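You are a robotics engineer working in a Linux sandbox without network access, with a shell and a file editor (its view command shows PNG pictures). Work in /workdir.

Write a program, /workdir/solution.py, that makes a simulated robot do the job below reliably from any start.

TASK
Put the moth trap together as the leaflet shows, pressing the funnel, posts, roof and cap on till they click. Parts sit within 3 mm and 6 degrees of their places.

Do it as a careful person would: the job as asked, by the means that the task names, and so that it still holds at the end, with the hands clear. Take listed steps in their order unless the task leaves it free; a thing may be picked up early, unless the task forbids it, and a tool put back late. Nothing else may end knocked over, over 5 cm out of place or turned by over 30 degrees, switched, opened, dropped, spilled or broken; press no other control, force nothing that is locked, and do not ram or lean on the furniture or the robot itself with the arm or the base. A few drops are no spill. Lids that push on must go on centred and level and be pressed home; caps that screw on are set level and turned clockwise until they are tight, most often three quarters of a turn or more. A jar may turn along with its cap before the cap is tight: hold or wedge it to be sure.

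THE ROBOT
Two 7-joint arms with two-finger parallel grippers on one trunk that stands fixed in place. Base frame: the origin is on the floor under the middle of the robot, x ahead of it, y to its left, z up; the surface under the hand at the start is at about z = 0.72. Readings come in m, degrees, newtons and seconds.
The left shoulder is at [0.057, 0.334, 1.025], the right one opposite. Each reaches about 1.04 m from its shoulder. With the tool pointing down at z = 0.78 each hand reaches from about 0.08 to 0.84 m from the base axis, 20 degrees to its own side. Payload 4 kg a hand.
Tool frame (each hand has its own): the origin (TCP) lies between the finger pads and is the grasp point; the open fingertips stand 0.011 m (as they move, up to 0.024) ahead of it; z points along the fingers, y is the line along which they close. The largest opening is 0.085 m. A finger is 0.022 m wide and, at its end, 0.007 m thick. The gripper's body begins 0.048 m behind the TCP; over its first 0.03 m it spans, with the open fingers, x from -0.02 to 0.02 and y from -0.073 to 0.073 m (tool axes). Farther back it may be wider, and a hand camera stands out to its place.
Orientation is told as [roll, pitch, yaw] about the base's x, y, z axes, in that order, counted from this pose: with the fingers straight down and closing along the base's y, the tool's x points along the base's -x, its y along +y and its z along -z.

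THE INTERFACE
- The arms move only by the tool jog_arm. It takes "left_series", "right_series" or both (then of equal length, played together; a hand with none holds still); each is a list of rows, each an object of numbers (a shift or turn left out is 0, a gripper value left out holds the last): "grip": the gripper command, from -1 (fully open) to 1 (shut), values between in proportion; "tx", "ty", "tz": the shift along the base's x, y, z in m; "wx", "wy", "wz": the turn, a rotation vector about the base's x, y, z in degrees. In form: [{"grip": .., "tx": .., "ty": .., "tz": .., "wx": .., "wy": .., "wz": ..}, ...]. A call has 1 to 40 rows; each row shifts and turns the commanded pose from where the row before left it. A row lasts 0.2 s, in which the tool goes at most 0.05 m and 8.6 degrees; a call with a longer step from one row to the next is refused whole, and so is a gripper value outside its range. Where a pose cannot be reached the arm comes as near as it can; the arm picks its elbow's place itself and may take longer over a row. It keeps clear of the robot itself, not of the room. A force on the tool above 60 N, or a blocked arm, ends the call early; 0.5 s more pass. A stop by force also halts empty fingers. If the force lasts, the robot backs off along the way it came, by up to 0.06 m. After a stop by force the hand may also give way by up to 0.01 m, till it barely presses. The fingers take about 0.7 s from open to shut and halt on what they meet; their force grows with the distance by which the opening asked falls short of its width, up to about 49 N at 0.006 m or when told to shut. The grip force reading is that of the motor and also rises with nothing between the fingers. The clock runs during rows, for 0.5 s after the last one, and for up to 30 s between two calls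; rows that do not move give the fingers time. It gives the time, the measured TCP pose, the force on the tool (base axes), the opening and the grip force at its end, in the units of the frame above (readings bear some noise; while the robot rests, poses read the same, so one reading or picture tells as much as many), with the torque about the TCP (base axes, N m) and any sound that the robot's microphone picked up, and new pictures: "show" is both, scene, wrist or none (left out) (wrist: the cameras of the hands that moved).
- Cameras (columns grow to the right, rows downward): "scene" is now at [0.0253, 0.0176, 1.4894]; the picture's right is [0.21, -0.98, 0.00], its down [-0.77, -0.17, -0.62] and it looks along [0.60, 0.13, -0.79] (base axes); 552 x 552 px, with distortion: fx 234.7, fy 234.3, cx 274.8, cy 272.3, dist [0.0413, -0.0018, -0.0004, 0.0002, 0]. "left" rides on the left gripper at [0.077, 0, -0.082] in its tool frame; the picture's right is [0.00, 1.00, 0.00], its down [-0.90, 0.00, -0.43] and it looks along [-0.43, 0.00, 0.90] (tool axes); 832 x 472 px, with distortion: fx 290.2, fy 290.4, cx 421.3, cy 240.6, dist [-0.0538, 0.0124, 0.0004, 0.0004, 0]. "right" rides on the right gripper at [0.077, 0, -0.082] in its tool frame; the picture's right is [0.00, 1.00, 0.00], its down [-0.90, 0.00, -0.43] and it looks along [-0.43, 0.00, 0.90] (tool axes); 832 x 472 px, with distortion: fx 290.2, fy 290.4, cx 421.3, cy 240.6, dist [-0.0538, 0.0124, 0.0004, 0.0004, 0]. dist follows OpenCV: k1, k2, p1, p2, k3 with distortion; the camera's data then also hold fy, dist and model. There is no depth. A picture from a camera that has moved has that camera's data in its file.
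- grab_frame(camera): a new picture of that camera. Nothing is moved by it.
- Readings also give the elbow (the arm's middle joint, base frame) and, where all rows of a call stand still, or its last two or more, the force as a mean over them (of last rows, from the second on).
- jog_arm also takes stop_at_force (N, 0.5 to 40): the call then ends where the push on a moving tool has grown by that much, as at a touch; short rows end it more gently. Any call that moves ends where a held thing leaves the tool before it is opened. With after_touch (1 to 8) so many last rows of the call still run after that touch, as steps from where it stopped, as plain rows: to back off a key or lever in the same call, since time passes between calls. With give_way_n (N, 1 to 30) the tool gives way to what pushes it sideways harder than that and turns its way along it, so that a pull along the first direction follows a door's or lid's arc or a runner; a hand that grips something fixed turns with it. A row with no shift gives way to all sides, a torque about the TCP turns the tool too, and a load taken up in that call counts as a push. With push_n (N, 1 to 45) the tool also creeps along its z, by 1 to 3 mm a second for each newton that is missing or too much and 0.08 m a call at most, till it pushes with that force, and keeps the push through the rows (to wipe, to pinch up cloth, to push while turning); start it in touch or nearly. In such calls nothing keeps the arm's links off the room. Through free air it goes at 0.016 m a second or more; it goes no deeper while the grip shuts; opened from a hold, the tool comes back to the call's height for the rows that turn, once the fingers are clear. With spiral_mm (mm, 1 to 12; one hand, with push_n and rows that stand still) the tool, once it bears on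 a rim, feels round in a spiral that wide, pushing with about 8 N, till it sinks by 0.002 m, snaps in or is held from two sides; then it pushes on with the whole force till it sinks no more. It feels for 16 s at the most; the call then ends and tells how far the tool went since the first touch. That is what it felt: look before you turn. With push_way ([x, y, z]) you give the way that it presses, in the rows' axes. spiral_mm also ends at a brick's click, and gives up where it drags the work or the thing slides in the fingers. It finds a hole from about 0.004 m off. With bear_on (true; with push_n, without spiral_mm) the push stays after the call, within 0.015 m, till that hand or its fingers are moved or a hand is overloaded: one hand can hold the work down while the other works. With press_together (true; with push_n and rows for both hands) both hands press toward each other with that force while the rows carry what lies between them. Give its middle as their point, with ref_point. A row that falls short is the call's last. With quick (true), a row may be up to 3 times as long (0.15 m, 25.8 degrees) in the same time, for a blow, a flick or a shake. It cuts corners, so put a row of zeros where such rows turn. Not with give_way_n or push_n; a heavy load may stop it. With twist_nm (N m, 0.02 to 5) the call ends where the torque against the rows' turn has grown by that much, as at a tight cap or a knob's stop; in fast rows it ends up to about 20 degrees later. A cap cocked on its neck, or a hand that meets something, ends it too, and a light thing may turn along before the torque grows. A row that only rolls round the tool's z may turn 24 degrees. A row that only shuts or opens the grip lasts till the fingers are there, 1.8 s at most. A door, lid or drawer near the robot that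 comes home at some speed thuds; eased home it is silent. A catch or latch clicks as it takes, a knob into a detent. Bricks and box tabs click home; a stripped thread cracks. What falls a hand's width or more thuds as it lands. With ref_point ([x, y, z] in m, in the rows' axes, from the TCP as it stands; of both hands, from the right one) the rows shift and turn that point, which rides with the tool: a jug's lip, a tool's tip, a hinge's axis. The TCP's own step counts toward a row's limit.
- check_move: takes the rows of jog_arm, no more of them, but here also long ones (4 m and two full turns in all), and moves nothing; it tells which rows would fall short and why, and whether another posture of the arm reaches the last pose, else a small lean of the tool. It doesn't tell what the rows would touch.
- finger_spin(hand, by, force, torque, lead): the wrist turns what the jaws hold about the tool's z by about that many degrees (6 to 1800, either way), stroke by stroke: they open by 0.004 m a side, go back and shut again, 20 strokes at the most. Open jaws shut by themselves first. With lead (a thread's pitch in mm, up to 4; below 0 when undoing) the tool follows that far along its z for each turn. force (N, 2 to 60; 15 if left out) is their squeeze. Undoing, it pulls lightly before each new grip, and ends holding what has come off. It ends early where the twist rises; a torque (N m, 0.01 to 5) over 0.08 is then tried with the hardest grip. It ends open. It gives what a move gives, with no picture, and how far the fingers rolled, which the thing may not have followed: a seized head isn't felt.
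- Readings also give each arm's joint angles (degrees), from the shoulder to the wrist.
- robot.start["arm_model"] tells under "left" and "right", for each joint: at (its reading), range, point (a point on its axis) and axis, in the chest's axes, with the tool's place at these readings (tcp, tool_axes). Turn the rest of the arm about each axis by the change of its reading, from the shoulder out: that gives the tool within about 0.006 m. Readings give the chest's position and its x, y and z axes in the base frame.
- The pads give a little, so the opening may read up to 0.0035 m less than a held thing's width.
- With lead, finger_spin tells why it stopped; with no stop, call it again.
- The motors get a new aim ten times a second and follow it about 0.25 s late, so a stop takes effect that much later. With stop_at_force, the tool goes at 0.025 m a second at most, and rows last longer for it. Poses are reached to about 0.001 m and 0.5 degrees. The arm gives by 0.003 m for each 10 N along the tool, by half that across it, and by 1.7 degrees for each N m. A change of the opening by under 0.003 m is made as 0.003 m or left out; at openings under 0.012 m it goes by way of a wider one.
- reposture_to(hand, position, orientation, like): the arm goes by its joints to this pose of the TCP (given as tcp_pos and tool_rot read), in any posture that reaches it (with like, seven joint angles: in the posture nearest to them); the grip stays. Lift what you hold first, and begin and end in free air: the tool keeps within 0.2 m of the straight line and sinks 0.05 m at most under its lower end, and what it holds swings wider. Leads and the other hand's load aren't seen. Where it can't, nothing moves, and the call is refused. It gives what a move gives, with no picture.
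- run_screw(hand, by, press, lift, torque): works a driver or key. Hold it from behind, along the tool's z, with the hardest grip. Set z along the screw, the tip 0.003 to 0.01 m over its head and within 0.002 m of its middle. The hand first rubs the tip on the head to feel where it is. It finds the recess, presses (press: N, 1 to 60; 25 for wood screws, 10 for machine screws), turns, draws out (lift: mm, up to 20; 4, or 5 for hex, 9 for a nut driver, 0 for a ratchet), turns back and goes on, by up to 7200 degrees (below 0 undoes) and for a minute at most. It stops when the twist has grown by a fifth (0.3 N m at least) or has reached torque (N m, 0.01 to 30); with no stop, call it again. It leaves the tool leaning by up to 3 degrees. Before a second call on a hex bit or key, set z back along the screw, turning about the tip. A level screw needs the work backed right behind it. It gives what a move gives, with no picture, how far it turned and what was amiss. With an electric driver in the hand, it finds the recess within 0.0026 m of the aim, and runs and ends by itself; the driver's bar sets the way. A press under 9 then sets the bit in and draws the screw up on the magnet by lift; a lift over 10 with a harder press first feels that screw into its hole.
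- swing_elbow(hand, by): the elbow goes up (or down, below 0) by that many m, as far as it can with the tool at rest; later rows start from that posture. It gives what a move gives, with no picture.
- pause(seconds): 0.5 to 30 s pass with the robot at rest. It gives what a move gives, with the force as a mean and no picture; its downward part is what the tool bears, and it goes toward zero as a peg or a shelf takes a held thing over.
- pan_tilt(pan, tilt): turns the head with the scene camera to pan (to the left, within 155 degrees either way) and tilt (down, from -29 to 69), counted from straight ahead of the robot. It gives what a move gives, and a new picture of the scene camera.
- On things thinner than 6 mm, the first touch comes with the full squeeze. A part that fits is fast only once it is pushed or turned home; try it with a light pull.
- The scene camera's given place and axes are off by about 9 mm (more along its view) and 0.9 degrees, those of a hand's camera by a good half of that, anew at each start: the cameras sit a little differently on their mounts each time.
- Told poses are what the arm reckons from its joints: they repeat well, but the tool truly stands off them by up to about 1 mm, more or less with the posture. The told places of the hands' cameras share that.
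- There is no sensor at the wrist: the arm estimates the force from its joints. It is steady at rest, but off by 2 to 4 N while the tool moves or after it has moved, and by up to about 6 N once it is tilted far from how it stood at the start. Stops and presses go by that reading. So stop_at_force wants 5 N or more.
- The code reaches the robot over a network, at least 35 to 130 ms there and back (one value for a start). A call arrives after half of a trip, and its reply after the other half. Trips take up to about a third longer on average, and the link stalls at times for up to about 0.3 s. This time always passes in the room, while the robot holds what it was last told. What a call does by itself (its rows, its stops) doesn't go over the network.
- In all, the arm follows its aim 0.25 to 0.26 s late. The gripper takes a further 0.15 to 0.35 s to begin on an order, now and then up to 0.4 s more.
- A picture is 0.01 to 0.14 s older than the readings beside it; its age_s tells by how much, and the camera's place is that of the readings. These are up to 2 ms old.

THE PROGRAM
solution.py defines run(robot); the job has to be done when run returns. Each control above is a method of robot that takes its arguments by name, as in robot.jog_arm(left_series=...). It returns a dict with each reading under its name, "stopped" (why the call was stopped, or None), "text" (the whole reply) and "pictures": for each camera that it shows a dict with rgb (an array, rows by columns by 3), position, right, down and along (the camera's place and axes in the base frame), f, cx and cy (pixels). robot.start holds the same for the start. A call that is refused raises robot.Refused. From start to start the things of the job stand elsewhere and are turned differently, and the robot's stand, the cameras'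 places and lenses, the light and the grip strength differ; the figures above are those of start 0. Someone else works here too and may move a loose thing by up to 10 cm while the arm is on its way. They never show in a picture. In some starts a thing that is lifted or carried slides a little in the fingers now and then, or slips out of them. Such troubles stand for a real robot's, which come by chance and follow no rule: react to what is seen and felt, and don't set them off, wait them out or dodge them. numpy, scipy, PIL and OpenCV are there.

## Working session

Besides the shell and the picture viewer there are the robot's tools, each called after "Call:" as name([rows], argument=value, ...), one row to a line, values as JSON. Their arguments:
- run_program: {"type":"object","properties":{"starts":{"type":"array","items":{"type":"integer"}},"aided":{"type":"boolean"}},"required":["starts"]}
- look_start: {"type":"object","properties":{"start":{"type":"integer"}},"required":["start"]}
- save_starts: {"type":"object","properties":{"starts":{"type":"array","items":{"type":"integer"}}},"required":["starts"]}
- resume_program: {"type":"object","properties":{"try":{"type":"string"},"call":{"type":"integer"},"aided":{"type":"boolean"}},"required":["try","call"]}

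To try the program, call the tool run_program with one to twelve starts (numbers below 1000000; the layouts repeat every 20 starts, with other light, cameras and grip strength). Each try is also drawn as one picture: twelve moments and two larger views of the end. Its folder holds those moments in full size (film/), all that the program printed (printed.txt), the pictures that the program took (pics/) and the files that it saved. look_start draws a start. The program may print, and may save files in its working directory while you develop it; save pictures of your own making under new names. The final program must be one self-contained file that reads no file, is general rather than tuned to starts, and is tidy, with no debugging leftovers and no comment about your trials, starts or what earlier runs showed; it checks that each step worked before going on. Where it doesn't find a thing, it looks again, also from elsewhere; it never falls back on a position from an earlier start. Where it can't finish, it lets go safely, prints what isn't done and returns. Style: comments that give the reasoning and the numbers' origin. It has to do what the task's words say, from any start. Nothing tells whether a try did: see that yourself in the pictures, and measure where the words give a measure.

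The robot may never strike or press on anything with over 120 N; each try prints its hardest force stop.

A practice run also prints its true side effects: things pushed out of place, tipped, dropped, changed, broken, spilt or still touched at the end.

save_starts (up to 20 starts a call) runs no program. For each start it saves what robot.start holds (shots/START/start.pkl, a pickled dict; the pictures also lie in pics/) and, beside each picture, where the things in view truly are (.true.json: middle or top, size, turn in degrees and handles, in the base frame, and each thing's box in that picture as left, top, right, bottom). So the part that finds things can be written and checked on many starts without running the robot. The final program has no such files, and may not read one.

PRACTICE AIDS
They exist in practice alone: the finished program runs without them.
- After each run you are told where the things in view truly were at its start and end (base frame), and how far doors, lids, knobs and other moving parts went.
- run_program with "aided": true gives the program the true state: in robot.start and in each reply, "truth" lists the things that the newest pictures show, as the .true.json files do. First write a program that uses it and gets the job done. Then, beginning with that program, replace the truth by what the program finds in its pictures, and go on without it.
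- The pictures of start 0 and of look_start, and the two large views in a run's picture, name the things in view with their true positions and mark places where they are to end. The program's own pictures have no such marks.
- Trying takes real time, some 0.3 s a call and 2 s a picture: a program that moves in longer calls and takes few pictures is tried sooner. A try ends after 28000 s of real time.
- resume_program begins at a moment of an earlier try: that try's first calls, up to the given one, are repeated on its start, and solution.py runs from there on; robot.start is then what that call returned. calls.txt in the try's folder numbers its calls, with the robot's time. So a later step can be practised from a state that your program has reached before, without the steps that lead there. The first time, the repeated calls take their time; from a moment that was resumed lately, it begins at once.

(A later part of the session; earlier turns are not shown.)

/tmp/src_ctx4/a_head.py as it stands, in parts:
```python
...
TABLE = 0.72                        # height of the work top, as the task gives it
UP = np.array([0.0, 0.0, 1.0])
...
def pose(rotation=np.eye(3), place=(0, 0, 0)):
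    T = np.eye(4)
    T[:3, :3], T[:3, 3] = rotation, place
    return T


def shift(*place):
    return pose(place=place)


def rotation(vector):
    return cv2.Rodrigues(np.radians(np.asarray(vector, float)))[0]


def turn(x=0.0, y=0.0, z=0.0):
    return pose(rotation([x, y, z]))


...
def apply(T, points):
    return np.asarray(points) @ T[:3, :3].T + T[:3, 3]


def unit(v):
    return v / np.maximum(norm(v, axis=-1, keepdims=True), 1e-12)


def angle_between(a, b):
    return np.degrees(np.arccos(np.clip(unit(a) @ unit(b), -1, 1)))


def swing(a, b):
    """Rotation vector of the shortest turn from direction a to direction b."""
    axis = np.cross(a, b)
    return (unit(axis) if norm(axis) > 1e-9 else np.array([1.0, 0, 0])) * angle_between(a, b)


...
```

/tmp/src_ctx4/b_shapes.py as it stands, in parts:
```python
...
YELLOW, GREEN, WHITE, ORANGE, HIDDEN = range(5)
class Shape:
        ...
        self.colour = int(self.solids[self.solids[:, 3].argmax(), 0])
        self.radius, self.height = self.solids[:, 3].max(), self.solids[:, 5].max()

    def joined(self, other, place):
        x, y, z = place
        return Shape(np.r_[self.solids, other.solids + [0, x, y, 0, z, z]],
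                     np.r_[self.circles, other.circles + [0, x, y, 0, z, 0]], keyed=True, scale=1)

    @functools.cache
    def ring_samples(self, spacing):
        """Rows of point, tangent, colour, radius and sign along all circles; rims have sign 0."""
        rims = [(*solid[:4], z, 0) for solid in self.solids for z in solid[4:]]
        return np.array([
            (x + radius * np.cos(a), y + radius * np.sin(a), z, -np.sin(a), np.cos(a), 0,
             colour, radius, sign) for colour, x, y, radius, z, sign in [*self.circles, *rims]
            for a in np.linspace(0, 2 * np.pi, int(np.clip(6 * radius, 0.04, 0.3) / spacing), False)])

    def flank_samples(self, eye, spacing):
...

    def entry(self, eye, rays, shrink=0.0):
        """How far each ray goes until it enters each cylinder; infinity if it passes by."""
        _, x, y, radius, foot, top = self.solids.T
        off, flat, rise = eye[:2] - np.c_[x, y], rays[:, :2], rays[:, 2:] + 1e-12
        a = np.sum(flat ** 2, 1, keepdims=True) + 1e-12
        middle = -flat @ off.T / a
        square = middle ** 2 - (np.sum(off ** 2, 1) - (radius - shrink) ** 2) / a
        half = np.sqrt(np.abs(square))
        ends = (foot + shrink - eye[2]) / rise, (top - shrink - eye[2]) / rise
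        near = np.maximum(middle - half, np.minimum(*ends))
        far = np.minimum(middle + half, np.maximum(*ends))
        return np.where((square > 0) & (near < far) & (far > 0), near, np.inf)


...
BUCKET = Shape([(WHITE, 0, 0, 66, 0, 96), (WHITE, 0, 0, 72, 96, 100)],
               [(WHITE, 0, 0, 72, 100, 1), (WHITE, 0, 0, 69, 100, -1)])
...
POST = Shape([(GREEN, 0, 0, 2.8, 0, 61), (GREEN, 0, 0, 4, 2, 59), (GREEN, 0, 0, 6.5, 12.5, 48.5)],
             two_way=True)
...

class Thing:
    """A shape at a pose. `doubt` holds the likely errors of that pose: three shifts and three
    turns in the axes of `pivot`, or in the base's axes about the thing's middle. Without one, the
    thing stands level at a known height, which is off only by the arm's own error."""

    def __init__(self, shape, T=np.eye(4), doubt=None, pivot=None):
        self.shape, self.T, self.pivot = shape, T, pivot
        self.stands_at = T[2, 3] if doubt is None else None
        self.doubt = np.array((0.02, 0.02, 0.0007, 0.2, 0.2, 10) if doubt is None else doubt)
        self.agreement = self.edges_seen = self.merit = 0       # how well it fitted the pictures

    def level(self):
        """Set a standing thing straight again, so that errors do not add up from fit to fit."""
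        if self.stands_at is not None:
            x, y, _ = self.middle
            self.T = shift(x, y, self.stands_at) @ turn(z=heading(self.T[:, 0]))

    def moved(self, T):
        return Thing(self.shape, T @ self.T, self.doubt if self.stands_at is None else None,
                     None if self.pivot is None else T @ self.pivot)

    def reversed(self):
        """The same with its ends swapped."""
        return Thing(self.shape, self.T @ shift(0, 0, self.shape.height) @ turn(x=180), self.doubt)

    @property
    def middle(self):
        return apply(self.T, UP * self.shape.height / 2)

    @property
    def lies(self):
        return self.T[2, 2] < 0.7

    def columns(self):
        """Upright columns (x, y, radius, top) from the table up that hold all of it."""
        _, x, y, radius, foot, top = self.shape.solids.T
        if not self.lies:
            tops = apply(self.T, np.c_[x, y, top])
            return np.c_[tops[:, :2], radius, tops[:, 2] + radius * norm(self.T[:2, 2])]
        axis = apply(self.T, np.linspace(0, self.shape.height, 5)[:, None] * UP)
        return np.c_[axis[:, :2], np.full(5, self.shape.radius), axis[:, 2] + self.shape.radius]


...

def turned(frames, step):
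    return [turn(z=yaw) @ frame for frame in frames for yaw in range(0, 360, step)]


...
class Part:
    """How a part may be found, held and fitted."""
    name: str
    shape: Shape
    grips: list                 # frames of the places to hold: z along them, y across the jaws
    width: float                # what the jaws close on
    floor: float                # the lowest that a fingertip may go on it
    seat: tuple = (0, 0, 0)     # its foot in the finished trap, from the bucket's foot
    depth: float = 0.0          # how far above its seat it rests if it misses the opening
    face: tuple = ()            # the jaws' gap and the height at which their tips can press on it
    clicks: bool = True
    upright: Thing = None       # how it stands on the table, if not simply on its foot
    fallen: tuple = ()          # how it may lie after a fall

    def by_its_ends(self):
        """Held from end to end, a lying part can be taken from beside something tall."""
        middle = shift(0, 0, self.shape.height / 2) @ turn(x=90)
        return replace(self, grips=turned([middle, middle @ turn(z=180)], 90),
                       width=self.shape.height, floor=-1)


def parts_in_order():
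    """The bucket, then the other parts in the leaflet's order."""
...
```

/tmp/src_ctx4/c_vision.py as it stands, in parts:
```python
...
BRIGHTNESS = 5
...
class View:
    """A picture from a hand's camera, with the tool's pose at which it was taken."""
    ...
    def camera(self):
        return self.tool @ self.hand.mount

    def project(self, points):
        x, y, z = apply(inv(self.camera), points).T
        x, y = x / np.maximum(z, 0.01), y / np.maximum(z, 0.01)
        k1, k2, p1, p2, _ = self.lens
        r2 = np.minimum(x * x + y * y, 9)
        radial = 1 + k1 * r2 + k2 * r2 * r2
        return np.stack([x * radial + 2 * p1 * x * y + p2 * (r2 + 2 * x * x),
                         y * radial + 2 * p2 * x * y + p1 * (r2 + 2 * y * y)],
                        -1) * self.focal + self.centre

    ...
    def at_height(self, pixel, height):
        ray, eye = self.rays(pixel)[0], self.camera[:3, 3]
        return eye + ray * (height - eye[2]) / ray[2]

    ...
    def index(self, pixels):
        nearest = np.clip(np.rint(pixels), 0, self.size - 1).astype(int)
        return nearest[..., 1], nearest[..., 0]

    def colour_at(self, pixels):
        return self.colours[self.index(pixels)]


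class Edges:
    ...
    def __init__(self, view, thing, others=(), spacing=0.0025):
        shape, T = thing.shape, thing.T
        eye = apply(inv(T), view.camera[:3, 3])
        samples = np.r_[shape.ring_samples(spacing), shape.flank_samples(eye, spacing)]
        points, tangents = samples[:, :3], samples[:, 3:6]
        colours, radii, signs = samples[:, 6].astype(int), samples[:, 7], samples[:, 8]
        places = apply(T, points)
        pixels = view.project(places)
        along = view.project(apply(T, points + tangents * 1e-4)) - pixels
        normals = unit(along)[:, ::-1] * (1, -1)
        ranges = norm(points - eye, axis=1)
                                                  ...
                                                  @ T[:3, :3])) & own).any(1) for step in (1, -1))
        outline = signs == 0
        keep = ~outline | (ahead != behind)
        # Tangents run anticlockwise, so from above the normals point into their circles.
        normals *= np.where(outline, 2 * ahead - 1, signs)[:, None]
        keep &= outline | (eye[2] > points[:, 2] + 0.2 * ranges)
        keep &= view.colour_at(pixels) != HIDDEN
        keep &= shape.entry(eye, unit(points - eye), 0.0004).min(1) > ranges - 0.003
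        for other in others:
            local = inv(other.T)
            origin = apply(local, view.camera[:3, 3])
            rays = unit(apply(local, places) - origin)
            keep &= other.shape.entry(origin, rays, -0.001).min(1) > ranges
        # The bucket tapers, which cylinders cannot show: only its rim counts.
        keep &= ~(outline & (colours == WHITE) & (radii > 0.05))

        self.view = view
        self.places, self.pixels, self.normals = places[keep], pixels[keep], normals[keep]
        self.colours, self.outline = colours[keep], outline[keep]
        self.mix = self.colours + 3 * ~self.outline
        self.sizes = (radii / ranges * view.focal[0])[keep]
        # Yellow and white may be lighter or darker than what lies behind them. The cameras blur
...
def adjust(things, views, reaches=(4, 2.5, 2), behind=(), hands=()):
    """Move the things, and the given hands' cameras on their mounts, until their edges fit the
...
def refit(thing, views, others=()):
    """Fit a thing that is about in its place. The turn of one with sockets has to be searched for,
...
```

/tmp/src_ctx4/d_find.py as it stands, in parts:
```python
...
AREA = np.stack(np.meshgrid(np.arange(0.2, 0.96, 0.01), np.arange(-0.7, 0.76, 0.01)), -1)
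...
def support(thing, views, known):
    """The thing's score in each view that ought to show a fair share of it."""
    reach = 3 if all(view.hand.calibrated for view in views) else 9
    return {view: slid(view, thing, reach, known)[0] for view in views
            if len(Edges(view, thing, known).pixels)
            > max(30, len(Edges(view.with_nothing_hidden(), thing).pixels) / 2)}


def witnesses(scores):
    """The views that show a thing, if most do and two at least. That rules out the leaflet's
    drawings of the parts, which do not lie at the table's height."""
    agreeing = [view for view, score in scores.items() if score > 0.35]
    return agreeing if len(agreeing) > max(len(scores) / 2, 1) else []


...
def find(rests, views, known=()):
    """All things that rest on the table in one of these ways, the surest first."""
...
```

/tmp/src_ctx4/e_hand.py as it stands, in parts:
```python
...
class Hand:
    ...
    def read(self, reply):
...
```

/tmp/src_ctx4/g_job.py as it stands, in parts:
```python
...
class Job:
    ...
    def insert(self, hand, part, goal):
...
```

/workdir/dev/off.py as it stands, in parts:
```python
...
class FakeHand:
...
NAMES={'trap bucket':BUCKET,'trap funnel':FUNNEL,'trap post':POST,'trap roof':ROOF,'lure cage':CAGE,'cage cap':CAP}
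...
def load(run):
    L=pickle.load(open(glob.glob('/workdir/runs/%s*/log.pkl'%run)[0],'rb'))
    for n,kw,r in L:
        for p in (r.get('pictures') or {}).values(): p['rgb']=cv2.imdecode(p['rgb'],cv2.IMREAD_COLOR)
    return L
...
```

```bash
cd /workdir; python - <<'E'
import re
def sub(f,a,b,n=1):
    s=open(f).read(); assert s.count(a)>=1,(f,a); open(f,'w').write(s.replace(a,b) if n==0 else s.replace(a,b,n))
f='src/b_shapes.py'
sub(f,'''    def entry(self, eye, rays, shrink=0.0):
''','''    def distance(self, points):
        """How far the points are from the nearest cylinder; 0 within one."""
        _, x, y, radius, foot, top = self.solids.T
        px, py, pz = points.T[..., None]
        beside, beyond = np.hypot(px - x, py - y) - radius, np.maximum(foot - pz, pz - top)
        return np.hypot(np.maximum(beside, 0), np.maximum(beyond, 0)).min(-1)

    def entry(self, eye, rays, shrink=0.0):
''')
s=open(f).read(); a=s.index('class Thing:'); b=s.index('def turned(')
s=s[:a]+'''class Thing:
    """A shape at a pose. `doubt` holds the likely errors of that pose: three shifts and three
    turns in the axes of `pivot`, or in the base's axes about the thing's middle. Without one, the
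    thing rests at a known height and slope, which are off only by the arm's own error."""

    def __init__(self, shape, T=np.eye(4), doubt=None, pivot=None):
        self.shape, self.T, self.pivot = shape, T, pivot
        self.rest = (self.middle[2], T[2, 2]) if doubt is None else None
        self.doubt = np.array((0.02, 0.02, 0.0007, 0.2, 0.2, 10) if doubt is None else doubt)
        self.agreement = self.edges_seen = self.merit = 0       # how well it fitted the pictures

    def level(self):
        """Put a resting thing back as it rests, so that errors do not add up from fit to fit."""
        if self.rest:
            (height, rise), axis = self.rest, self.T[:3, 2]
            wanted = np.r_[unit(axis[:2]) * np.sqrt(max(1 - rise ** 2, 0)), rise]
            self.T = self.shape.about((*self.middle[:2], height),
                                      rotation(swing(axis, wanted)) @ self.T[:3, :3])

    def moved(self, T):
        return Thing(self.shape, T @ self.T, None if self.rest else self.doubt,
                     None if self.pivot is None else T @ self.pivot)

    def reversed(self):
        """The same with its ends swapped."""
        return Thing(self.shape, self.T @ shift(0, 0, self.shape.height) @ turn(x=180))

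    @property
    def middle(self):
        return apply(self.T, UP * self.shape.height / 2)

    @property
    def lies(self):
        return self.T[2, 2] < 0.7

    def distance(self, points):
        return self.shape.distance(apply(inv(self.T), points))

    def entry(self, eye, rays, shrink=0.0):
        return self.shape.entry(apply(inv(self.T), eye), rays @ self.T[:3, :3], shrink)

    def columns(self):
        """Upright columns (x, y, radius, top) from the table up that hold all of it."""
        _, x, y, radius, foot, top = self.shape.solids.T
        if not self.lies:
            tops = apply(self.T, np.c_[x, y, top])
            return np.c_[tops[:, :2], radius, tops[:, 2] + radius * norm(self.T[:2, 2])]
        axis = apply(self.T, np.linspace(0, self.shape.height, 5)[:, None] * UP)
        return np.c_[axis[:, :2], np.full(5, self.shape.radius), axis[:, 2] + self.shape.radius]


def lying(shape, height, slope=0):
    """A shape on its side with its middle at that height."""
    return Thing(shape, shape.about(UP * height, rotation([0, 90 - slope, 0])))


'''+s[b:]
s=s.replace('''    @functools.cache
''','''    def about(self, middle, turn):
        """The pose that has its middle at a place."""
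        return pose(turn, middle) @ shift(0, 0, -self.height / 2)

    @functools.cache
''')
s=s.replace("    fallen: tuple = ()          # how it may lie after a fall","    fallen: Thing = None        # how it lies on its side, if it can")
open(f,'w').write(s)
sub('src/c_vision.py','''        for other in others:
            local = inv(other.T)
            origin = apply(local, view.camera[:3, 3])
            rays = unit(apply(local, places) - origin)
            keep &= other.shape.entry(origin, rays, -0.001).min(1) > ranges
''','''        for other in others:
            keep &= other.entry(view.eye, unit(places - view.eye), -0.001).min(1) > ranges
''')
sub('src/c_vision.py','''    def project(self, points):''','''    @property
    def eye(self):
        return self.camera[:3, 3]

    def project(self, points):''')
sub('src/c_vision.py','''        ray, eye = self.rays(pixel)[0], self.camera[:3, 3]
        return eye + ray * (height - eye[2]) / ray[2]''','''        ray = self.rays(pixel)[0]
        return self.eye + ray * (height - self.eye[2]) / ray[2]''')
sub('src/c_vision.py','apply(inv(T), view.camera[:3, 3])','apply(inv(T), view.eye)')
E
cat > /tmp/ff.py <<'E'
from scipy.ndimage import label
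from scipy.optimize import minimize

def hints(view, colour):
    """The pixels of a colour. White counts only where it stands out from the bare table."""
    same = view.colours == colour
    if colour == WHITE:
        same &= cv2.morphologyEx(view.mixes[BRIGHTNESS], cv2.MORPH_TOPHAT, np.ones((TH, TH))) > TV
    return same
TH,TV=45,30

class Poll:
    """What a view's pixels tell of a missing part: 1 where they have its colour, -1 where they
    have another, 0 where they show a finger or a known thing of that colour."""

    def __init__(self, view, pixels, colour, known):
        self.eye, self.rays = view.eye, view.rays(pixels)
        self.votes = np.where(hints(view, colour)[view.index(pixels)], 1, -1) * (view.colour_at(pixels) != HIDDEN)
        self.free = (TABLE - self.eye[2]) / np.minimum(self.rays[:, 2], -0.01)      # each ray's length
        for thing in known:
            entries = thing.entry(self.eye, self.rays, -0.002)
            self.free = np.minimum(self.free, entries.min(1))
            self.votes[np.isfinite(entries[:, thing.shape.solids[:, 0] == colour]).any(1)] = 0

    def votes_for(self, thing):
        return self.votes[thing.entry(self.eye, self.rays).min(1) < self.free].sum()


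def clouds(colour, views, known):
    """The middles of the largest clouds of points that the views agree to have a colour."""
    heights = TABLE + np.arange(0.005, 0.25, 0.01)
    cells = np.array([np.insert(AREA, 2, z, axis=2) for z in heights])
    likely = sum(hints(view, colour)[view.index(view.project(cells.reshape(-1, 3)))] for view in views) >= 2
    points = cells.reshape(-1, 3)[likely]
    votes = np.zeros(len(points))
    for view in views:
        poll = Poll(view, view.project(points), colour, known)
        votes += np.minimum(poll.votes, 2 * poll.votes) * (norm(points - view.eye, axis=1) < poll.free)
    likely[likely] = votes >= 2
    labels, count = label(likely.reshape(cells.shape[:3]), np.ones((3, 3, 3)))
    out = sorted((cells[labels == k + 1] for k in range(count)), key=len, reverse=True)
    print('   clouds',[(len(c),(c.mean(0)*1000).round().astype(int).tolist()) for c in out[:8]],count)
    return [c.mean(0) for c in out[:8]]


def silhouette_fit(shape, middle, views, known):
    size = np.hypot(shape.radius, shape.height / 2)
    grid = np.stack(np.meshgrid(*[np.linspace(-1.4, 1.4, 36)] * 2), -1).reshape(-1, 2)
    polls = [Poll(view, view.project(middle[None]) + grid * size * view.focal / max(apply(inv(view.camera), middle)[2],.1), shape.colour, known) for view in views]

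    def placed(v):
        return Thing(shape, shape.about(middle + v[:3] * size, rotation([*v[3:] * 60, 0])))

    def loss(v):
        return -sum(poll.votes_for(placed(v)) for poll in polls)

    tilts = [np.array([0, 0, 0, a, b]) for a in np.arange(-3, 3.1, 1/3) for b in np.arange(-3, 3.1, 1/3) if np.hypot(a, b) <= 3]
    ranked = sorted(tilts, key=loss)
    best = ranked[0]
    other = next(v for v in ranked if placed(v).T[:3, 2] @ placed(best).T[:3, 2] < 0)
    out=[]
    for v in (best, other)[:2 - shape.two_way]:
        r=minimize(loss, v, method='Nelder-Mead', options=dict(initial_simplex=v + 0.2 * np.eye(6, 5), xatol=0.01, fatol=3))
        t=placed(r.x); t.sil=-r.fun/max(sum(((p.votes!=0)&(t.entry(p.eye,p.rays).min(1)<p.free)).sum() for p in polls),1); t.nfev=r.nfev
        out.append(t)
    return out
E
cat > dev/falltest.py <<'E'
import sys
exec(open('/workdir/dev/off.py').read())
if __import__('os').path.exists('/tmp/ff.py'): exec(open('/tmp/ff.py').read())
def case(f):
    V,truth=pickle.load(open(f,'rb')); H={}; views=[]
    for s,tool,gap,mount,p in V:
        h=H.setdefault(s,FakeHand(s)); h.tool,h.gap,h.mount,h.calibrated=tool,gap,mount,True
        v=View(p,h); v.rgb=p['rgb']; views.append(v)
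    _,*todo=parts_in_order(); built=BUCKET; z=lambda n:[t['centre'][2] for t in truth if t['name']==n and t.get('tilt',0)%180<3]
    near=lambda n,h:sum(abs(x-h)<.003 for x in z(n))
    done=6 if near('lure cage',.924) else 5 if near('trap roof',.928) else near('trap funnel',.845)+near('trap post',.897)
    for _ in range(done): p=todo.pop(0); built=built.joined(p.shape,p.seat)
    job=Job.__new__(Job); job.todo,job.built,job.trap,job.loose,job.surveys,job.hands=todo,built,None,{},2,list(H.values())
    return job,views,truth
def versus(t,truth):
    x=min([x for x in truth if NAMES.get(x['name']) is not None and abs(NAMES[x['name']].radius-t.shape.radius)<1e-4] or [dict(centre=[0,0,0])],key=lambda x:norm(x['centre']-t.middle))
    return 'off %s tilt %.1f/%s'%(((t.middle-x['centre'])*1000).round(1),angle_between(t.T[:3,2],UP),x.get('tilt',0))
E
cat > /tmp/t1.py <<'E'
exec(open('/workdir/dev/falltest.py').read())
note=lambda *a:0
for n in sys.argv[1:]:
    job,views,truth=case('/tmp/falls/%s.pkl'%n)
    job.trap=find([Thing(job.built)],views)[0]; known=[job.trap]; part=job.todo[0]
    for p in {p.shape:p for p in job.todo if p.shape is not part.shape}.values(): known+=find([p.upright or Thing(p.shape)],views,known)[:3 if p.shape is POST else 1]
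    print('==',n,part.name,len(known)); t0=time.process_time()
    for m in clouds(part.shape.colour,views,known):
        for t in silhouette_fit(part.shape,m,views,known):
            if t.sil<.3: continue
            a=versus(t,truth); u=Thing(t.shape,t.T,(.01,.01,.01,10,10,10)); adjust([u],views,(8,5),known); refit(u,views,known)
            print('  sil %.2f'%t.sil,t.nfev,a,'->',versus(u,truth),'agr %.2f'%u.agreement,u.edges_seen)
    print('   cpu %.0f'%(time.process_time()-t0))
E
export OMP_NUM_THREADS=1 OPENBLAS_NUM_THREADS=1; (python /tmp/t1.py 021_63_92 021_65_149 019_52_182 021_63_205 > /tmp/a.txt 2>&1 &  python /tmp/t1.py 022_68_89 022_73_229 022_66_307 022_74_202 > /tmp/b.txt 2>&1; wait); cat /tmp/a.txt /tmp/b.txt | cut -c1-220
```

```text
== 021_63_92 post 1 4
   clouds [(2961, [263, 0, 821]), (468, [848, -226, 781]), (120, [861, -125, 812]), (34, [825, -50, 746]), (29, [854, 81, 788]), (26, [827, 9, 745]), (21, [777, -161, 875]), (9, [788, -21, 786])] 19
  sil 0.98 64 off [-164.   293.3   58.7] tilt 95.4/0 -> off [-156.9  290.5   57.5] tilt 94.8/0 agr 0.22 70
  sil 0.97 87 off [404.4 142.   22.7] tilt 106.5/0 -> off [401.7 144.4  25.6] tilt 118.9/0 agr 0.16 48
  sil 1.00 68 off [430.8 175.9  52.8] tilt 95.2/0 -> off [436.1 179.6  50.7] tilt 87.5/0 agr 0.19 79
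  sil 0.90 66 off [397.4 246.4 -12.8] tilt 164.6/0 -> off [387.9 245.6  -4.6] tilt 164.5/0 agr 0.12 56
  sil 0.47 92 off [425.2 378.4  28.4] tilt 76.2/0 -> off [426.8 380.   21.6] tilt 70.4/0 agr 0.13 62
  sil 0.87 70 off [395.9 307.6 -12.3] tilt 164.8/0 -> off [381.  306.1  -6.2] tilt 148.7/0 agr 0.15 60
  sil 0.68 73 off [346.  135.8 114.8] tilt 40.4/0 -> off [342.3 136.2 116.5] tilt 39.1/0 agr 0.12 33
  sil 0.52 74 off [358.2 278.6  24. ] tilt 142.2/0 -> off [355.1 275.4  26.6] tilt 141.8/0 agr 0.16 64
   cpu 6
== 021_65_149 post 2 4
   clouds [(801, [238, 22, 801]), (700, [845, -173, 776]), (243, [874, -74, 801]), (127, [222, 214, 785]), (103, [218, -206, 779]), (90, [819, 6, 756]), (68, [870, 133, 783]), (62, [832, 61, 750])] 23
  sil 0.95 78 off [-191.7 -147.9  -82.4] tilt 92.4/0 -> off [-189.8 -152.2  -72.7] tilt 87.8/0 agr 0.17 77
  sil 1.00 89 off [443.5  77.3  17.1] tilt 139.2/25 -> off [444.6  77.7  22.8] tilt 144.8/25 agr 0.18 93
  sil 1.00 69 off [ 428.6 -227.7  -88.8] tilt 84.8/0 -> off [ 427.6 -230.3  -86. ] tilt 91.9/0 agr 0.17 88
  sil 0.66 53 off [-212.9   60.2 -110.2] tilt 104.5/0 -> off [-187.4   43.1  -72.2] tilt 120.2/0 agr 0.13 54
  sil 0.65 65 off [-160.4   58.5   23.7] tilt 104.3/0 -> off [-161.6   61.1   15. ] tilt 114.6/0 agr 0.04 20
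  sil 0.81 84 off [ 386.8 -144.6 -147.6] tilt 118.0/0 -> off [ 392.4 -142.3 -153.2] tilt 116.5/0 agr 0.19 116
  sil 0.62 78 off [ 428.4  -17.4 -110. ] tilt 81.3/0 -> off [ 423.5  -17.5 -111. ] tilt 74.7/0 agr 0.29 142
  sil 0.81 84 off [ 396.2  -90.5 -148.1] tilt 142.0/0 -> off [ 402.1  -92.4 -152.7] tilt 145.4/0 agr 0.24 126
   cpu 5
== 019_52_182 post 3 4
   clouds [(2239, [260, 2, 816]), (413, [841, -163, 782]), (110, [844, -58, 809]), (65, [925, -126, 740]), (33, [203, 355, 827]), (28, [239, 0, 937]), (26, [784, 66, 748]), (25, [794, 5, 745])] 23
  sil 1.00 74 off [-85.6  41.2 -82.8] tilt 99.2/0 -> off [-74.4  19.1 -83.6] tilt 80.8/0 agr 0.22 48
  sil 0.99 96 off [ 393.1  -75.9 -108.4] tilt 155.2/0 -> off [ 399.4  -80.  -104.5] tilt 151.4/0 agr 0.15 71
  sil 0.99 71 off [392.3   7.6 -83.9] tilt 103.1/0 -> off [392.1   8.8 -83.2] tilt 101.6/0 agr 0.16 82
  sil 0.60 72 off [ 480.5  -56.3 -157.2] tilt 106.0/0 -> off [ 482.2  -57.4 -156.9] tilt 93.6/0 agr 0.16 90
  sil 0.94 61 off [-143.1  385.3  -68.8] tilt 73.0/0 -> off [-139.2  388.7  -57.5] tilt 49.9/0 agr 0.26 50
  sil 0.84 67 off [-113.1   40.    46.3] tilt 160.2/0 -> off [-91.   39.4  48.5] tilt 135.7/0 agr 0.24 27
  sil 0.83 67 off [ 339.5  131.6 -149.9] tilt 170.0/0 -> off [ 345.5  140.1 -153.8] tilt 149.4/0 agr 0.13 61
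  sil 0.88 75 off [ 347.3   70.5 -151.4] tilt 167.0/0 -> off [ 334.1   68.2 -143.4] tilt 154.4/0 agr 0.13 60
   cpu 5
== 021_63_205 post 1 4
   clouds [(874, [240, -21, 808]), (524, [849, -224, 773]), (190, [875, -125, 801]), (119, [218, 217, 783]), (93, [218, -217, 782]), (59, [825, -51, 749]), (53, [827, 9, 748]), (52, [866, 82, 780])] 20
  sil 0.95 92 off [-213.7   28.7   89.9] tilt 95.9/90 -> off [-229.    30.2   78.7] tilt 99.3/90 agr 0.20 87
  sil 0.99 91 off [ 387.1 -167.6   42.8] tilt 130.7/90 -> off [ 388.6 -165.    48. ] tilt 139.4/90 agr 0.19 96
  sil 0.98 89 off [400.9 -81.8  75.9] tilt 88.1/90 -> off [401.9 -83.4  70.9] tilt 96.2/90 agr 0.40 192
  sil 0.66 64 off [-240.7  257.7   53.5] tilt 83.0/90 -> off [-221.3  250.    83.6] tilt 65.1/90 agr 0.13 57
  sil 0.67 85 off [-210.2   77.4   24.8] tilt 106.0/0 -> off [-212.9   80.1   17.6] tilt 105.7/0 agr 0.03 15
  sil 0.83 69 off [368.9 -13.5  13.8] tilt 102.6/90 -> off [353.3 -10.3  29.6] tilt 104.0/90 agr 0.10 49
  sil 0.85 66 off [369.7  47.5  17.1] tilt 160.0/90 -> off [362.7  48.2  24.6] tilt 158.9/90 agr 0.13 75
  sil 0.58 76 off [404.8 123.8  48.7] tilt 49.8/90 -> off [419.6 131.   33.5] tilt 51.2/90 agr 0.12 57
   cpu 5
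== 022_68_89 funnel 7
   clouds [(1799, [553, -41, 790]), (251, [888, 62, 778]), (201, [883, 70, 917]), (162, [883, -44, 917]), (79, [874, 267, 763]), (31, [885, 127, 849]), (24, [888, 166, 784]), (18, [887, -37, 777])] 16
  sil 0.95 79 off [-9.   2.  -8.9] tilt 130.3/50 -> off [-9.2  3.  -8.5] tilt 129.6/50 agr 0.90 984
  sil 0.92 102 off [ 0.3 -0.3 -0.3] tilt 49.9/50 -> off [ 0.4 -0.1  0.4] tilt 50.2/50 agr 0.83 1731
  sil 0.37 109 off [ 423.8  128.5 -139.2] tilt 125.8/50 -> off [ 398.2  121.5 -125.6] tilt 126.3/50 agr 0.11 145
  sil 0.38 112 off [ 432.8  114.1 -126.9] tilt 49.2/50 -> off [ 444.4  119.3 -142.7] tilt 54.6/50 agr 0.09 75
   cpu 11
== 022_73_229 roof 3
   clouds [(772, [240, 9, 809]), (333, [398, -87, 792]), (253, [844, -255, 781]), (248, [865, -174, 824]), (137, [829, -74, 758]), (118, [220, 215, 782]), (111, [219, -216, 782]), (55, [863, 27, 789])] 15
  sil 0.39 72 off [-164.5  122.     8.1] tilt 61.3/83 -> off [-151.8  123.9   21.4] tilt 61.1/83 agr 0.13 98
  sil 0.31 83 off [-158.9  130.5   -0.4] tilt 137.4/83 -> off [-140.7  137.4   18.3] tilt 138.5/83 agr 0.17 117
  sil 0.65 93 off [ 9.3 -0.3  0.1] tilt 85.5/83 -> off [0.1 1.5 2.4] tilt 82.8/83 agr 0.80 726
  sil 0.61 101 off [10.8 23.4 -5.2] tilt 90.7/83 -> off [11.2 17.   0.7] tilt 97.2/83 agr 0.72 480
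  sil 0.52 110 off [ 502.    21.7 -123.8] tilt 50.1/83 -> off [477.1  42.5 -90.1] tilt 56.0/83 agr 0.10 77
  sil 0.68 170 off [-223.3  346.8  -75.9] tilt 71.9/83 -> off [-221.6  345.4  -65.3] tilt 60.7/83 agr 0.21 163
  sil 0.55 126 off [-220.9  -55.2  -69.5] tilt 68.6/83 -> off [-212.4  -50.1  -57.1] tilt 56.4/83 agr 0.21 181
   cpu 11
== 022_66_307 lure cage 2
   clouds [(4900, [855, 239, 824]), (322, [410, -631, 825]), (122, [763, -646, 771]), (96, [213, -432, 802]), (51, [592, 266, 744]), (47, [570, -653, 830]), (40, [518, -516, 887]), (36, [240, 14, 936])] 95
  sil 0.91 84 off [266.9 -23.5  83.2] tilt 136.9/85 -> off [265.  -25.8  81.5] tilt 128.0/85 agr 0.19 55
  sil 0.83 64 off [263.6 -28.1  92.7] tilt 49.0/85 -> off [261.3 -30.7  93.6] tilt 49.6/85 agr 0.23 64
  sil 0.44 123 off [-198.5 -918.9  109.2] tilt 152.5/85 -> off [-204.9 -919.4  108.1] tilt 152.4/85 agr 0.29 64
  sil 0.50 105 off [-197.3 -930.7  108.7] tilt 28.1/85 -> off [-199.9 -922.9  109.6] tilt 19.6/85 agr 0.22 60
  sil 0.82 113 off [ 151.3 -907.8   50.4] tilt 56.8/85 -> off [ 148.4 -906.1   45.5] tilt 54.6/85 agr 0.34 56
  sil 0.77 85 off [ 158.4 -916.3   42.2] tilt 134.7/85 -> off [ 153.6 -909.5   42.4] tilt 127.5/85 agr 0.44 63
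  sil 0.69 65 off [-384.1 -703.6   70.8] tilt 152.6/85 -> off [-393.9 -715.5   63.4] tilt 144.3/85 agr 0.39 50
  sil 0.60 70 off [-380.4 -706.2   66.4] tilt 29.6/85 -> off [-384.4 -710.4   68.8] tilt 23.0/85 agr 0.23 39
  sil 0.68 80 off [-0.3 -0.9  3.3] tilt 84.5/85 -> off [-0.7 -0.1  1.6] tilt 83.3/85 agr 0.82 441
  sil 0.57 102 off [ 0.3 -0.3  0.5] tilt 94.4/85 -> off [-0.9  0.2 -0.5] tilt 94.6/85 agr 0.61 281
  sil 0.56 82 off [ -35.2 -925.   104.9] tilt 58.5/85 -> off [ -35.4 -934.1  103.3] tilt 63.2/85 agr 0.31 68
  sil 0.43 85 off [ -40.5 -928.5  104. ] tilt 139.0/85 -> off [ -40.  -942.2   89.3] tilt 140.8/85 agr 0.31 67
  sil 0.55 84 off [ -73.9 -793.5  152.4] tilt 113.4/85 -> off [ -70.2 -803.1  138.4] tilt 121.3/85 agr 0.29 56
  sil 0.47 76 off [ -74.6 -791.8  154.7] tilt 66.8/85 -> off [ -73.3 -801.2  140.3] tilt 60.2/85 agr 0.24 57
   cpu 7
== 022_74_202 lure cage 2
   clouds [(5492, [856, -113, 833]), (102, [470, -5, 753]), (72, [283, -57, 803]), (58, [224, -411, 837]), (50, [449, -398, 756]), (25, [407, -684, 869]), (20, [204, 445, 761]), (11, [513, -7, 944])] 61
  sil 0.75 71 off [ 387.6 -103.6   90.8] tilt 147.9/85 -> off [ 391.1 -105.2   86.2] tilt 149.7/85 agr 0.22 106
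  sil 0.74 84 off [ 391.4 -104.9   90.5] tilt 56.4/85 -> off [ 396.7 -106.4   85.1] tilt 70.8/85 agr 0.19 92
  sil 0.81 100 off [0.2 0.9 6.8] tilt 102.1/85 -> off [0.6 1.4 7.7] tilt 101.1/85 agr 0.67 242
  sil 0.71 64 off [0.3 0.8 9.1] tilt 118.0/85 -> off [ 1.2  2.2 13.6] tilt 122.9/85 agr 0.44 159
  sil 0.59 75 off [-185.8  -59.5   64.5] tilt 138.3/85 -> off [-221.6  -76.3   18. ] tilt 133.9/85 agr 0.31 39
  sil 0.73 74 off [-182.8  -62.9   69.1] tilt 45.5/85 -> off [-213.3  -68.5   33.6] tilt 50.7/85 agr 0.47 55
  sil 0.44 69 off [-245.2 -405.2  109. ] tilt 149.4/85 -> off [-247.6 -408.4  110.2] tilt 143.0/85 agr 0.37 56
  sil 0.40 81 off [-243.  -405.5  113.3] tilt 29.2/85 -> off [-244.3 -406.1  111.1] tilt 28.1/85 agr 0.26 50
  sil 0.41 67 off [ -22.4 -384.2   13. ] tilt 167.2/85 -> off [ -20.2 -377.4    1. ] tilt 161.2/85 agr 0.23 75
  sil 0.36 80 off [ -21.  -379.    22.6] tilt 91.0/85 -> off [ -21.2 -374.9    0.4] tilt 83.2/85 agr 0.21 83
  sil 0.63 68 off [-273.8  461.    22.5] tilt 154.5/85 -> off [-295.5  474.8    7.2] tilt 168.0/85 agr 0.30 53
  sil 0.46 68 off [-272.4  457.7   23.1] tilt 22.9/85 -> off [-282.6  465.3    5.6] tilt 15.9/85 agr 0.32 55
   cpu 6
```

```bash
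cd /workdir; sed -i "s/^    print('   clouds'.*//; s/return \[c.mean(0) for c in out\[:8\]\]/global SIZES; SIZES=[len(c) for c in out]; return [c.mean(0) for c in out]/" /tmp/ff.py
cat > /tmp/t1.py <<'E'
exec(open('/workdir/dev/falltest.py').read())
note=lambda *a:0
for n in sys.argv[1:]:
    job,views,truth=case('/tmp/falls/%s.pkl'%n)
    job.trap=find([Thing(job.built)],views)[0]; known=[job.trap]; part=job.todo[0]
    for p in {p.shape:p for p in job.todo if p.shape is not part.shape}.values(): known+=find([p.upright or Thing(p.shape)],views,known)[:3 if p.shape is POST else 1]
    print('==',n,part.name,len(known)); t0=time.process_time(); worst=0
    C=[x['centre'] for x in truth if NAMES.get(x['name']) is part.shape]
    for k,m in enumerate(clouds(part.shape.colour,views,known)[:30]):
        real=min(norm(m-c) for c in C)<.04
        for t in silhouette_fit(part.shape,m,views,known):
            if t.sil<.3: continue
            a=versus(t,truth); u=Thing(t.shape,t.T,(.01,.01,.01,10,10,10)); adjust([u],views,(8,5),known); refit(u,views,known)
            w=len(witnesses(support(u,views,known)))
            if real or w: print('  ',k,SIZES[k],'sil %.2f'%t.sil,a,'->',versus(u,truth),'agr %.2f'%u.agreement,u.edges_seen,w)
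            else: worst=max(worst,u.agreement)
    print('   cpu %.0f'%(time.process_time()-t0),'false max %.2f'%worst)
E
export OMP_NUM_THREADS=1 OPENBLAS_NUM_THREADS=1; (python /tmp/t1.py 021_63_92 021_65_149 019_52_182 021_63_205 021_60_105 > /tmp/a.txt 2>&1 &  python /tmp/t1.py 022_79_57 022_78_286 022_75_325 022_72_251 > /tmp/b.txt 2>&1; wait); cat /tmp/a.txt /tmp/b.txt | cut -c1-220
```

```text
== 021_63_92 post 1 4
   8 8 sil 0.71 off [507.  159.7 -29.3] tilt 96.7/0 -> off [510.7 158.9 -30.9] tilt 103.9/0 agr 0.20 80 3
   9 5 sil 0.34 off [-2.2 -3.4 -3.2] tilt 174.9/0 -> off [-1.  -1.  -0.6] tilt 179.5/0 agr 0.85 197 3
   cpu 11 false max 0.29
== 021_65_149 post 2 4
   6 68 sil 0.62 off [ 428.4  -17.4 -110. ] tilt 81.3/0 -> off [ 423.5  -17.5 -111. ] tilt 74.7/0 agr 0.29 142 3
   8 32 sil 0.55 off [ -5.9 -12.6   3.6] tilt 112.9/25 -> off [ -6.3 -14.9   0.2] tilt 114.5/25 agr 0.43 244 5
   11 12 sil 0.96 off [530.2  68.4 147.2] tilt 127.9/25 -> off [530.7  66.  143.4] tilt 123.9/25 agr 0.65 80 2
   cpu 14 false max 0.67
== 019_52_182 post 3 4
   8 17 sil 0.95 off [ 0.3 -0.6 -1.7] tilt 85.8/90 -> off [-0.3 -1.  -1.7] tilt 89.4/90 agr 0.84 186 2
   16 2 sil 0.48 off [231.5 106.2  29.5] tilt 39.6/0 -> off [233.5 105.7  24.5] tilt 38.0/0 agr 0.27 57 2
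   19 1 sil 0.55 off [330.8 202.9 -87.1] tilt 149.8/0 -> off [331.  205.7 -88.4] tilt 148.9/0 agr 0.20 52 3
   cpu 13 false max 0.26
== 021_63_205 post 1 4
   2 190 sil 0.98 off [400.9 -81.8  75.9] tilt 88.1/90 -> off [401.9 -83.4  70.9] tilt 96.2/90 agr 0.40 192 5
   10 5 sil 0.38 off [-0.9 -1.3  6.1] tilt 166.9/0 -> off [-0.5 -1.5 -0.5] tilt 178.5/0 agr 0.78 246 3
   11 4 sil 0.45 off [-1.1 -4.1  1.2] tilt 160.8/0 -> off [-1.  -1.2  0.6] tilt 176.1/0 agr 0.74 217 3
   cpu 12 false max 0.23
== 021_60_105 post 1 4
   2 130 sil 0.85 off [272.2 372.1  12.4] tilt 82.4/90 -> off [267.9 369.   14.9] tilt 76.1/90 agr 0.25 117 3
   3 100 sil 1.00 off [308.3 257.5  84.7] tilt 92.9/90 -> off [307.4 255.2  79.2] tilt 97.3/90 agr 0.34 156 4
   8 14 sil 0.81 off [216.8 187.2 153.7] tilt 155.9/0 -> off [219.1 188.6 152.7] tilt 153.3/0 agr 0.22 54 3
   9 11 sil 0.95 off [-0.1  0.1 -0.1] tilt 89.4/90 -> off [-0.3 -0.1  0. ] tilt 90.1/90 agr 0.85 457 5
   12 4 sil 0.61 off [0.4 0.1 0.8] tilt 176.6/0 -> off [-0.1 -0.5  0.7] tilt 179.6/0 agr 0.83 311 5
   17 1 sil 0.51 off [271.5 265.  108.8] tilt 156.8/90 -> off [278.7 260.1 107. ] tilt 140.1/90 agr 0.17 59 3
   20 1 sil 0.93 off [334.5 129.7 203.6] tilt 100.8/90 -> off [328.7 127.2 205.2] tilt 103.6/90 agr 0.65 55 2
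   21 1 sil 0.85 off [355.2 166.3 197. ] tilt 87.7/90 -> off [352.3 168.7 197. ] tilt 82.7/90 agr 0.38 47 2
   cpu 16 false max 0.66
== 022_79_57 funnel 7
   0 1700 sil 0.96 off [-1.1 -0.2  0.1] tilt 48.5/49 -> off [-1.1  0.   0.5] tilt 49.5/49 agr 0.83 1123 3
   0 1700 sil 0.95 off [-10.4  -2.1  -6.8] tilt 131.6/49 -> off [-11.   -1.8  -8.6] tilt 130.3/49 agr 0.94 666 4
   6 46 sil 0.76 off [ -7.4  -3.4 -14.6] tilt 131.3/49 -> off [ -8.1  -5.1 -22. ] tilt 150.4/49 agr 0.32 182 2
   7 42 sil 0.91 off [2.1 0.7 8.8] tilt 53.5/49 -> off [-1.1  0.   0.5] tilt 49.5/49 agr 0.83 1123 3
   cpu 24 false max 0.29
== 022_78_286 roof 3
   1 363 sil 0.82 off [15.7 14.7 -0.9] tilt 95.7/84 -> off [14.9 14.  -0.8] tilt 96.6/84 agr 0.79 440 4
   1 363 sil 0.82 off [3.1 0.2 1.7] tilt 83.9/84 -> off [1.7 0.4 1.3] tilt 83.4/84 agr 0.83 600 4
   cpu 17 false max 0.23
== 022_75_325 lure cage 2
   1 227 sil 0.74 off [-174.   134.9    3. ] tilt 87.5/0 -> off [-171.8  141.6   15.8] tilt 78.2/0 agr 0.24 102 2
   2 154 sil 0.71 off [-68.8  38.3 128.5] tilt 108.5/0 -> off [-77.5  30.7 118. ] tilt 114.3/0 agr 0.30 95 3
   5 45 sil 0.61 off [-154.4  185.4   29.3] tilt 85.2/0 -> off [-152.7  182.7   37.6] tilt 78.7/0 agr 0.26 101 2
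   5 45 sil 0.66 off [-163.6  181.8   17.4] tilt 117.2/0 -> off [-157.8  184.1   30.9] tilt 99.2/0 agr 0.30 113 2
   6 35 sil 0.97 off [-199.6  -72.6  -19.2] tilt 58.0/0 -> off [-199.5  -75.1  -18.3] tilt 53.0/0 agr 0.29 47 2
   8 31 sil 0.30 off [-1.  -1.1  1.3] tilt 4.2/0 -> off [-0.3 -0.4  0.5] tilt 0.4/0 agr 0.89 375 4
   21 11 sil 0.36 off [-102.1  182.7   82.2] tilt 95.5/0 -> off [-109.3  177.7   79.4] tilt 98.3/0 agr 0.20 70 2
   23 8 sil 0.54 off [-207.6 -267.1  -27.1] tilt 87.2/0 -> off [-213.2 -273.2  -30.3] tilt 92.7/0 agr 0.36 95 3
   23 8 sil 0.49 off [-203.2 -275.   -22.9] tilt 116.9/0 -> off [-200.5 -272.7  -16.8] tilt 115.4/0 agr 0.31 77 2
   26 7 sil 0.31 off [-248.9  382.5  -50.6] tilt 134.8/0 -> off [-271.6  417.5 -106.7] tilt 104.0/0 agr 0.30 94 2
   cpu 22 false max 0.44
== 022_72_251 roof 3
   1 1148 sil 0.95 off [ 1.7 -1.   2.1] tilt 2.9/0 -> off [0.5 0.2 0.6] tilt 0.8/0 agr 0.98 966 4
   1 1148 sil 0.97 off [  0.3  -0.2 -18.5] tilt 178.8/0 -> off [  0.5   0.4 -19.5] tilt 179.2/0 agr 0.98 516 3
   cpu 26 false max 0.24
```

```bash
cd /workdir; cat > /tmp/t2.py <<'E'
exec(open('/workdir/dev/falltest.py').read())
note=lambda *a:0
for n in sys.argv[1:]:
    job,views,truth=case('/tmp/falls/%s.pkl'%n)
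    job.trap=find([Thing(job.built)],views)[0]; known=[job.trap]; part=job.todo[0]
    for p in {p.shape:p for p in job.todo if p.shape is not part.shape}.values(): known+=find([p.upright or Thing(p.shape)],views,known)[:3 if p.shape is POST else 1]
    print('==',n,part.name,len(known))
    R=[part.upright or Thing(part.shape)]
    for rests in [R]+([[part.fallen.moved(turn(z=a)) for a in range(0,180 if part.shape.two_way else 360,15)]] if part.fallen else []):
        for t in find(rests,views,known): print('   ',versus(t,truth),'%.2f'%t.agreement,t.edges_seen,'%.2f'%t.merit)
E
export OMP_NUM_THREADS=1 OPENBLAS_NUM_THREADS=1; (python /tmp/t2.py 021_63_92 021_65_149 019_52_182 021_63_205 021_60_105 021_62_116 > /tmp/a.txt 2>&1 &  python /tmp/t2.py 022_79_57 022_78_286 022_75_325 022_75_358 022_66_307 022_74_202 > /tmp/b.txt 2>&1; wait); cat /tmp/a.txt /tmp/b.txt | cut -c1-220; grep -h "found post" runs/0{19,2}*/notes.txt | awk '$1<40' | grep -o "1\. *0\.[0-9]*" | sort | uniq -c | tr '\n' ' '
```

```text
== 021_63_92 post 1 4
    off [-0.5 -0.8 -0. ] tilt 0.0/0 0.84 159 0.39
    off [ -2.3  -3.1 -10.7] tilt 0.1/0 0.66 135 0.31
== 021_65_149 post 2 4
    off [ 0.4  0.6 -0.4] tilt 0.0/0 0.89 290 0.60
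== 019_52_182 post 3 4
    off [-0.1 -1.1 -0.8] tilt 90.0/90 0.82 183 0.32
== 021_63_205 post 1 4
    off [-0.4 -1.1 -0.4] tilt 0.0/0 0.90 234 0.57
    off [-1.  -0.3 -0.5] tilt 0.1/0 0.89 187 0.50
== 021_60_105 post 1 4
    off [-0.  -0.4  0.4] tilt 0.0/0 0.89 297 0.63
    off [ 0.  -0.6  0.5] tilt 0.1/0 0.88 233 0.58
    off [-16.9  -6.   30.8] tilt 0.4/90 0.72 138 0.34
    off [-0.3 -0.1 -0.2] tilt 90.0/90 0.84 460 0.55
== 021_62_116 post 1 4
    off [0.5 0.2 0.2] tilt 0.1/0 0.92 334 0.63
    off [0.1 0.2 0.2] tilt 0.0/0 0.86 354 0.56
    off [ 0.2  0.2 -0.1] tilt 90.0/90 0.86 404 0.41
== 022_79_57 funnel 7
== 022_78_286 roof 3
== 022_75_325 lure cage 2
    off [-0.3 -0.5  0.3] tilt 0.2/0 0.89 375 0.58
== 022_75_358 lure cage 2
    off [-0.1 -0.6  0.1] tilt 0.1/0 0.90 375 0.66
    off [-213.8 -196.1  -19.8] tilt 85.1/0 0.57 125 0.24
    off [515.   46.8 -19.3] tilt 85.1/0 0.52 147 0.22
== 022_66_307 lure cage 2
    off [-0.4  0.1  0.8] tilt 84.9/85 0.81 442 0.55
    off [242.  -33.2   0.7] tilt 85.1/85 0.55 147 0.23
== 022_74_202 lure cage 2
    off [ 0.1 -0.1 -0.3] tilt 85.1/85 0.74 254 0.49
      2 1.      0.64       1 1.      0.65       1 1.      0.68       1 1.      0.71       1 1.      0.73       1 1.      0.74       1 1.      0.76       1 1.      0.77       1 1.      0.78       1 1.      0.79       4 1.      0.8       2 1.      0.81       3 1.      0.82       1 1.      0.83       1 1.      0.84       2 1.      0.85       8 1.      0.86       1 1.      0.87       3 1.      0.88       5 1.      0.89       4 1.      0.9       1 1.      0.91       7 1.      0.92       3 1.      0.93       2 1.      0.94       2 1.      0.95       1 1.      0.96       1 1.     0.81       1 1.     0.88       1 1.     0.94       1 1.     0.95       1 1.     0.97 
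```

```bash
cd /workdir; python - <<'E'
import pickle,glob
for n in ['016_start44','017_start46','020_start46','020_start52','021_start60','021_start62']:
    L=pickle.load(open('runs/%s/log.pkl'%n,'rb')); seen=[]
    for i,(k,kw,r) in enumerate(L):
        for t in r.get('truth') or []:
            if t['name']=='trap post' and .89<t['centre'][2]<.902:
                key=(round(t['centre'][0],2),round(t['centre'][1],2),t['centre'][2],t.get('tilt',0))
                if key not in [s[1] for s in seen]: seen.append((i,key))
    print(n,seen[:9])
E
grep -h "plan\|inspect\|SETB" runs/016_start44/notes.txt | head -20 | cut -c1-150
```

```text
016_start44 [(103, (0.53, 0.0, 0.897, 1)), (106, (0.54, 0.0, 0.897, 1)), (109, (0.54, 0.0, 0.897, 2)), (111, (0.54, 0.0, 0.897, 3)), (113, (0.54, 0.0, 0.897, 4)), (114, (0.54, 0.0, 0.897, 5)), (116, (0.54, 0.0, 0.896, 5)), (117, (0.54, 0.0, 0.896, 6)), (119, (0.53, 0.0, 0.896, 7))]
017_start46 [(0, (0.55, 0.01, 0.897, 0))]
020_start46 [(127, (0.55, 0.02, 0.898, 1)), (132, (0.55, 0.01, 0.897, 0)), (133, (0.55, 0.02, 0.897, 0)), (159, (0.5, 0.1, 0.898, 0)), (161, (0.5, 0.1, 0.898, 1)), (161, (0.55, 0.02, 0.898, 0)), (164, (0.5, 0.11, 0.898, 1)), (165, (0.5, 0.11, 0.897, 0)), (166, (0.5, 0.1, 0.897, 0))]
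020_start52 [(160, (0.45, -0.07, 0.898, 1)), (165, (0.45, -0.07, 0.897, 0)), (189, (0.35, -0.05, 0.898, 0)), (192, (0.35, -0.05, 0.897, 0)), (217, (0.38, -0.14, 0.898, 0)), (221, (0.38, -0.14, 0.897, 0)), (246, (0.38, -0.15, 0.897, 0))]
021_start60 [(141, (0.47, 0.0, 0.898, 1)), (145, (0.47, 0.0, 0.897, 0)), (168, (0.44, 0.1, 0.898, 0)), (170, (0.47, 0.0, 0.898, 0)), (171, (0.47, 0.01, 0.898, 0)), (172, (0.44, 0.1, 0.898, 1)), (172, (0.47, 0.01, 0.898, 1)), (173, (0.45, 0.1, 0.898, 1)), (173, (0.47, 0.01, 0.899, 1))]
021_start62 [(156, (0.51, -0.0, 0.898, 0)), (161, (0.51, -0.0, 0.897, 0)), (188, (0.46, 0.09, 0.898, 0)), (192, (0.51, 0.0, 0.898, 1)), (193, (0.46, 0.09, 0.897, 0)), (238, (0.41, 0.0, 0.898, 1)), (239, (0.4, 0.0, 0.898, 0)), (250, (0.41, 0.0, 0.897, 1)), (251, (0.4, 0.0, 0.897, 0))]
26 plan bucket left 0.32 [ 0.63  0.1   0.82 60.02 -2.74 -4.92  0.  ] [ 0.41  0.04  0.82 60.   -2.85 -4.94  0.  ]
40 plan funnel left 0.28 [  0.64   0.22   0.8  123.53   0.02  -0.1    0.  ] [ 0.43  0.04  0.89 44.99 -0.06 -0.03  0.  ]
58 inspect 0.06 0.14 0.74 239 clicked False
71 inspect 0.07 0.08 0.73 218 clicked True
73 plan post 1 right 1.55 [  0.62  -0.18   0.78 -75.     0.    -0.02   0.  ] [  0.53   0.01   0.92 -52.9   -0.05  -0.01   0.  ]
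123 inspect 0.0 0.14 0.0 0 clicked False
123 SETBACK post 1 it does not sit in its place
146 plan post 1 right 2.06 [  0.63  -0.13   0.78 -74.98   0.05  -0.08   0.  ] [  0.53   0.02   0.92 -59.2    0.07  -0.14   0.  ]
178 inspect 0.44 0.22 1.0 52 clicked True
179 plan post 2 right 2.48 [  0.65  -0.08   0.78 -59.96   0.04  -0.02   0.  ] [  0.43   0.04   0.92 -44.75   0.19  -0.27   0.  ]
205 inspect 2.19 2.1 0.71 39 clicked True
205 SETBACK post 3 no hand can get at it
228 plan post 3 right 24.13 [  0.7   -0.09   0.75 -43.83 -23.73 -24.7    0.  ] [  0.47  -0.07   0.91 -44.92  38.82  38.86  -0.  ]
265 inspect 1.27 0.97 0.9 38 clicked False
286 inspect 0.97 0.61 0.94 49 clicked False
286 SETBACK post 3 it did not click
313 inspect 1.03 0.93 0.91 41 clicked False
333 inspect 0.82 0.51 0.96 50 clicked False
333 SETBACK post 3 it did not click
360 inspect 1.05 0.93 0.95 42 clicked False
```

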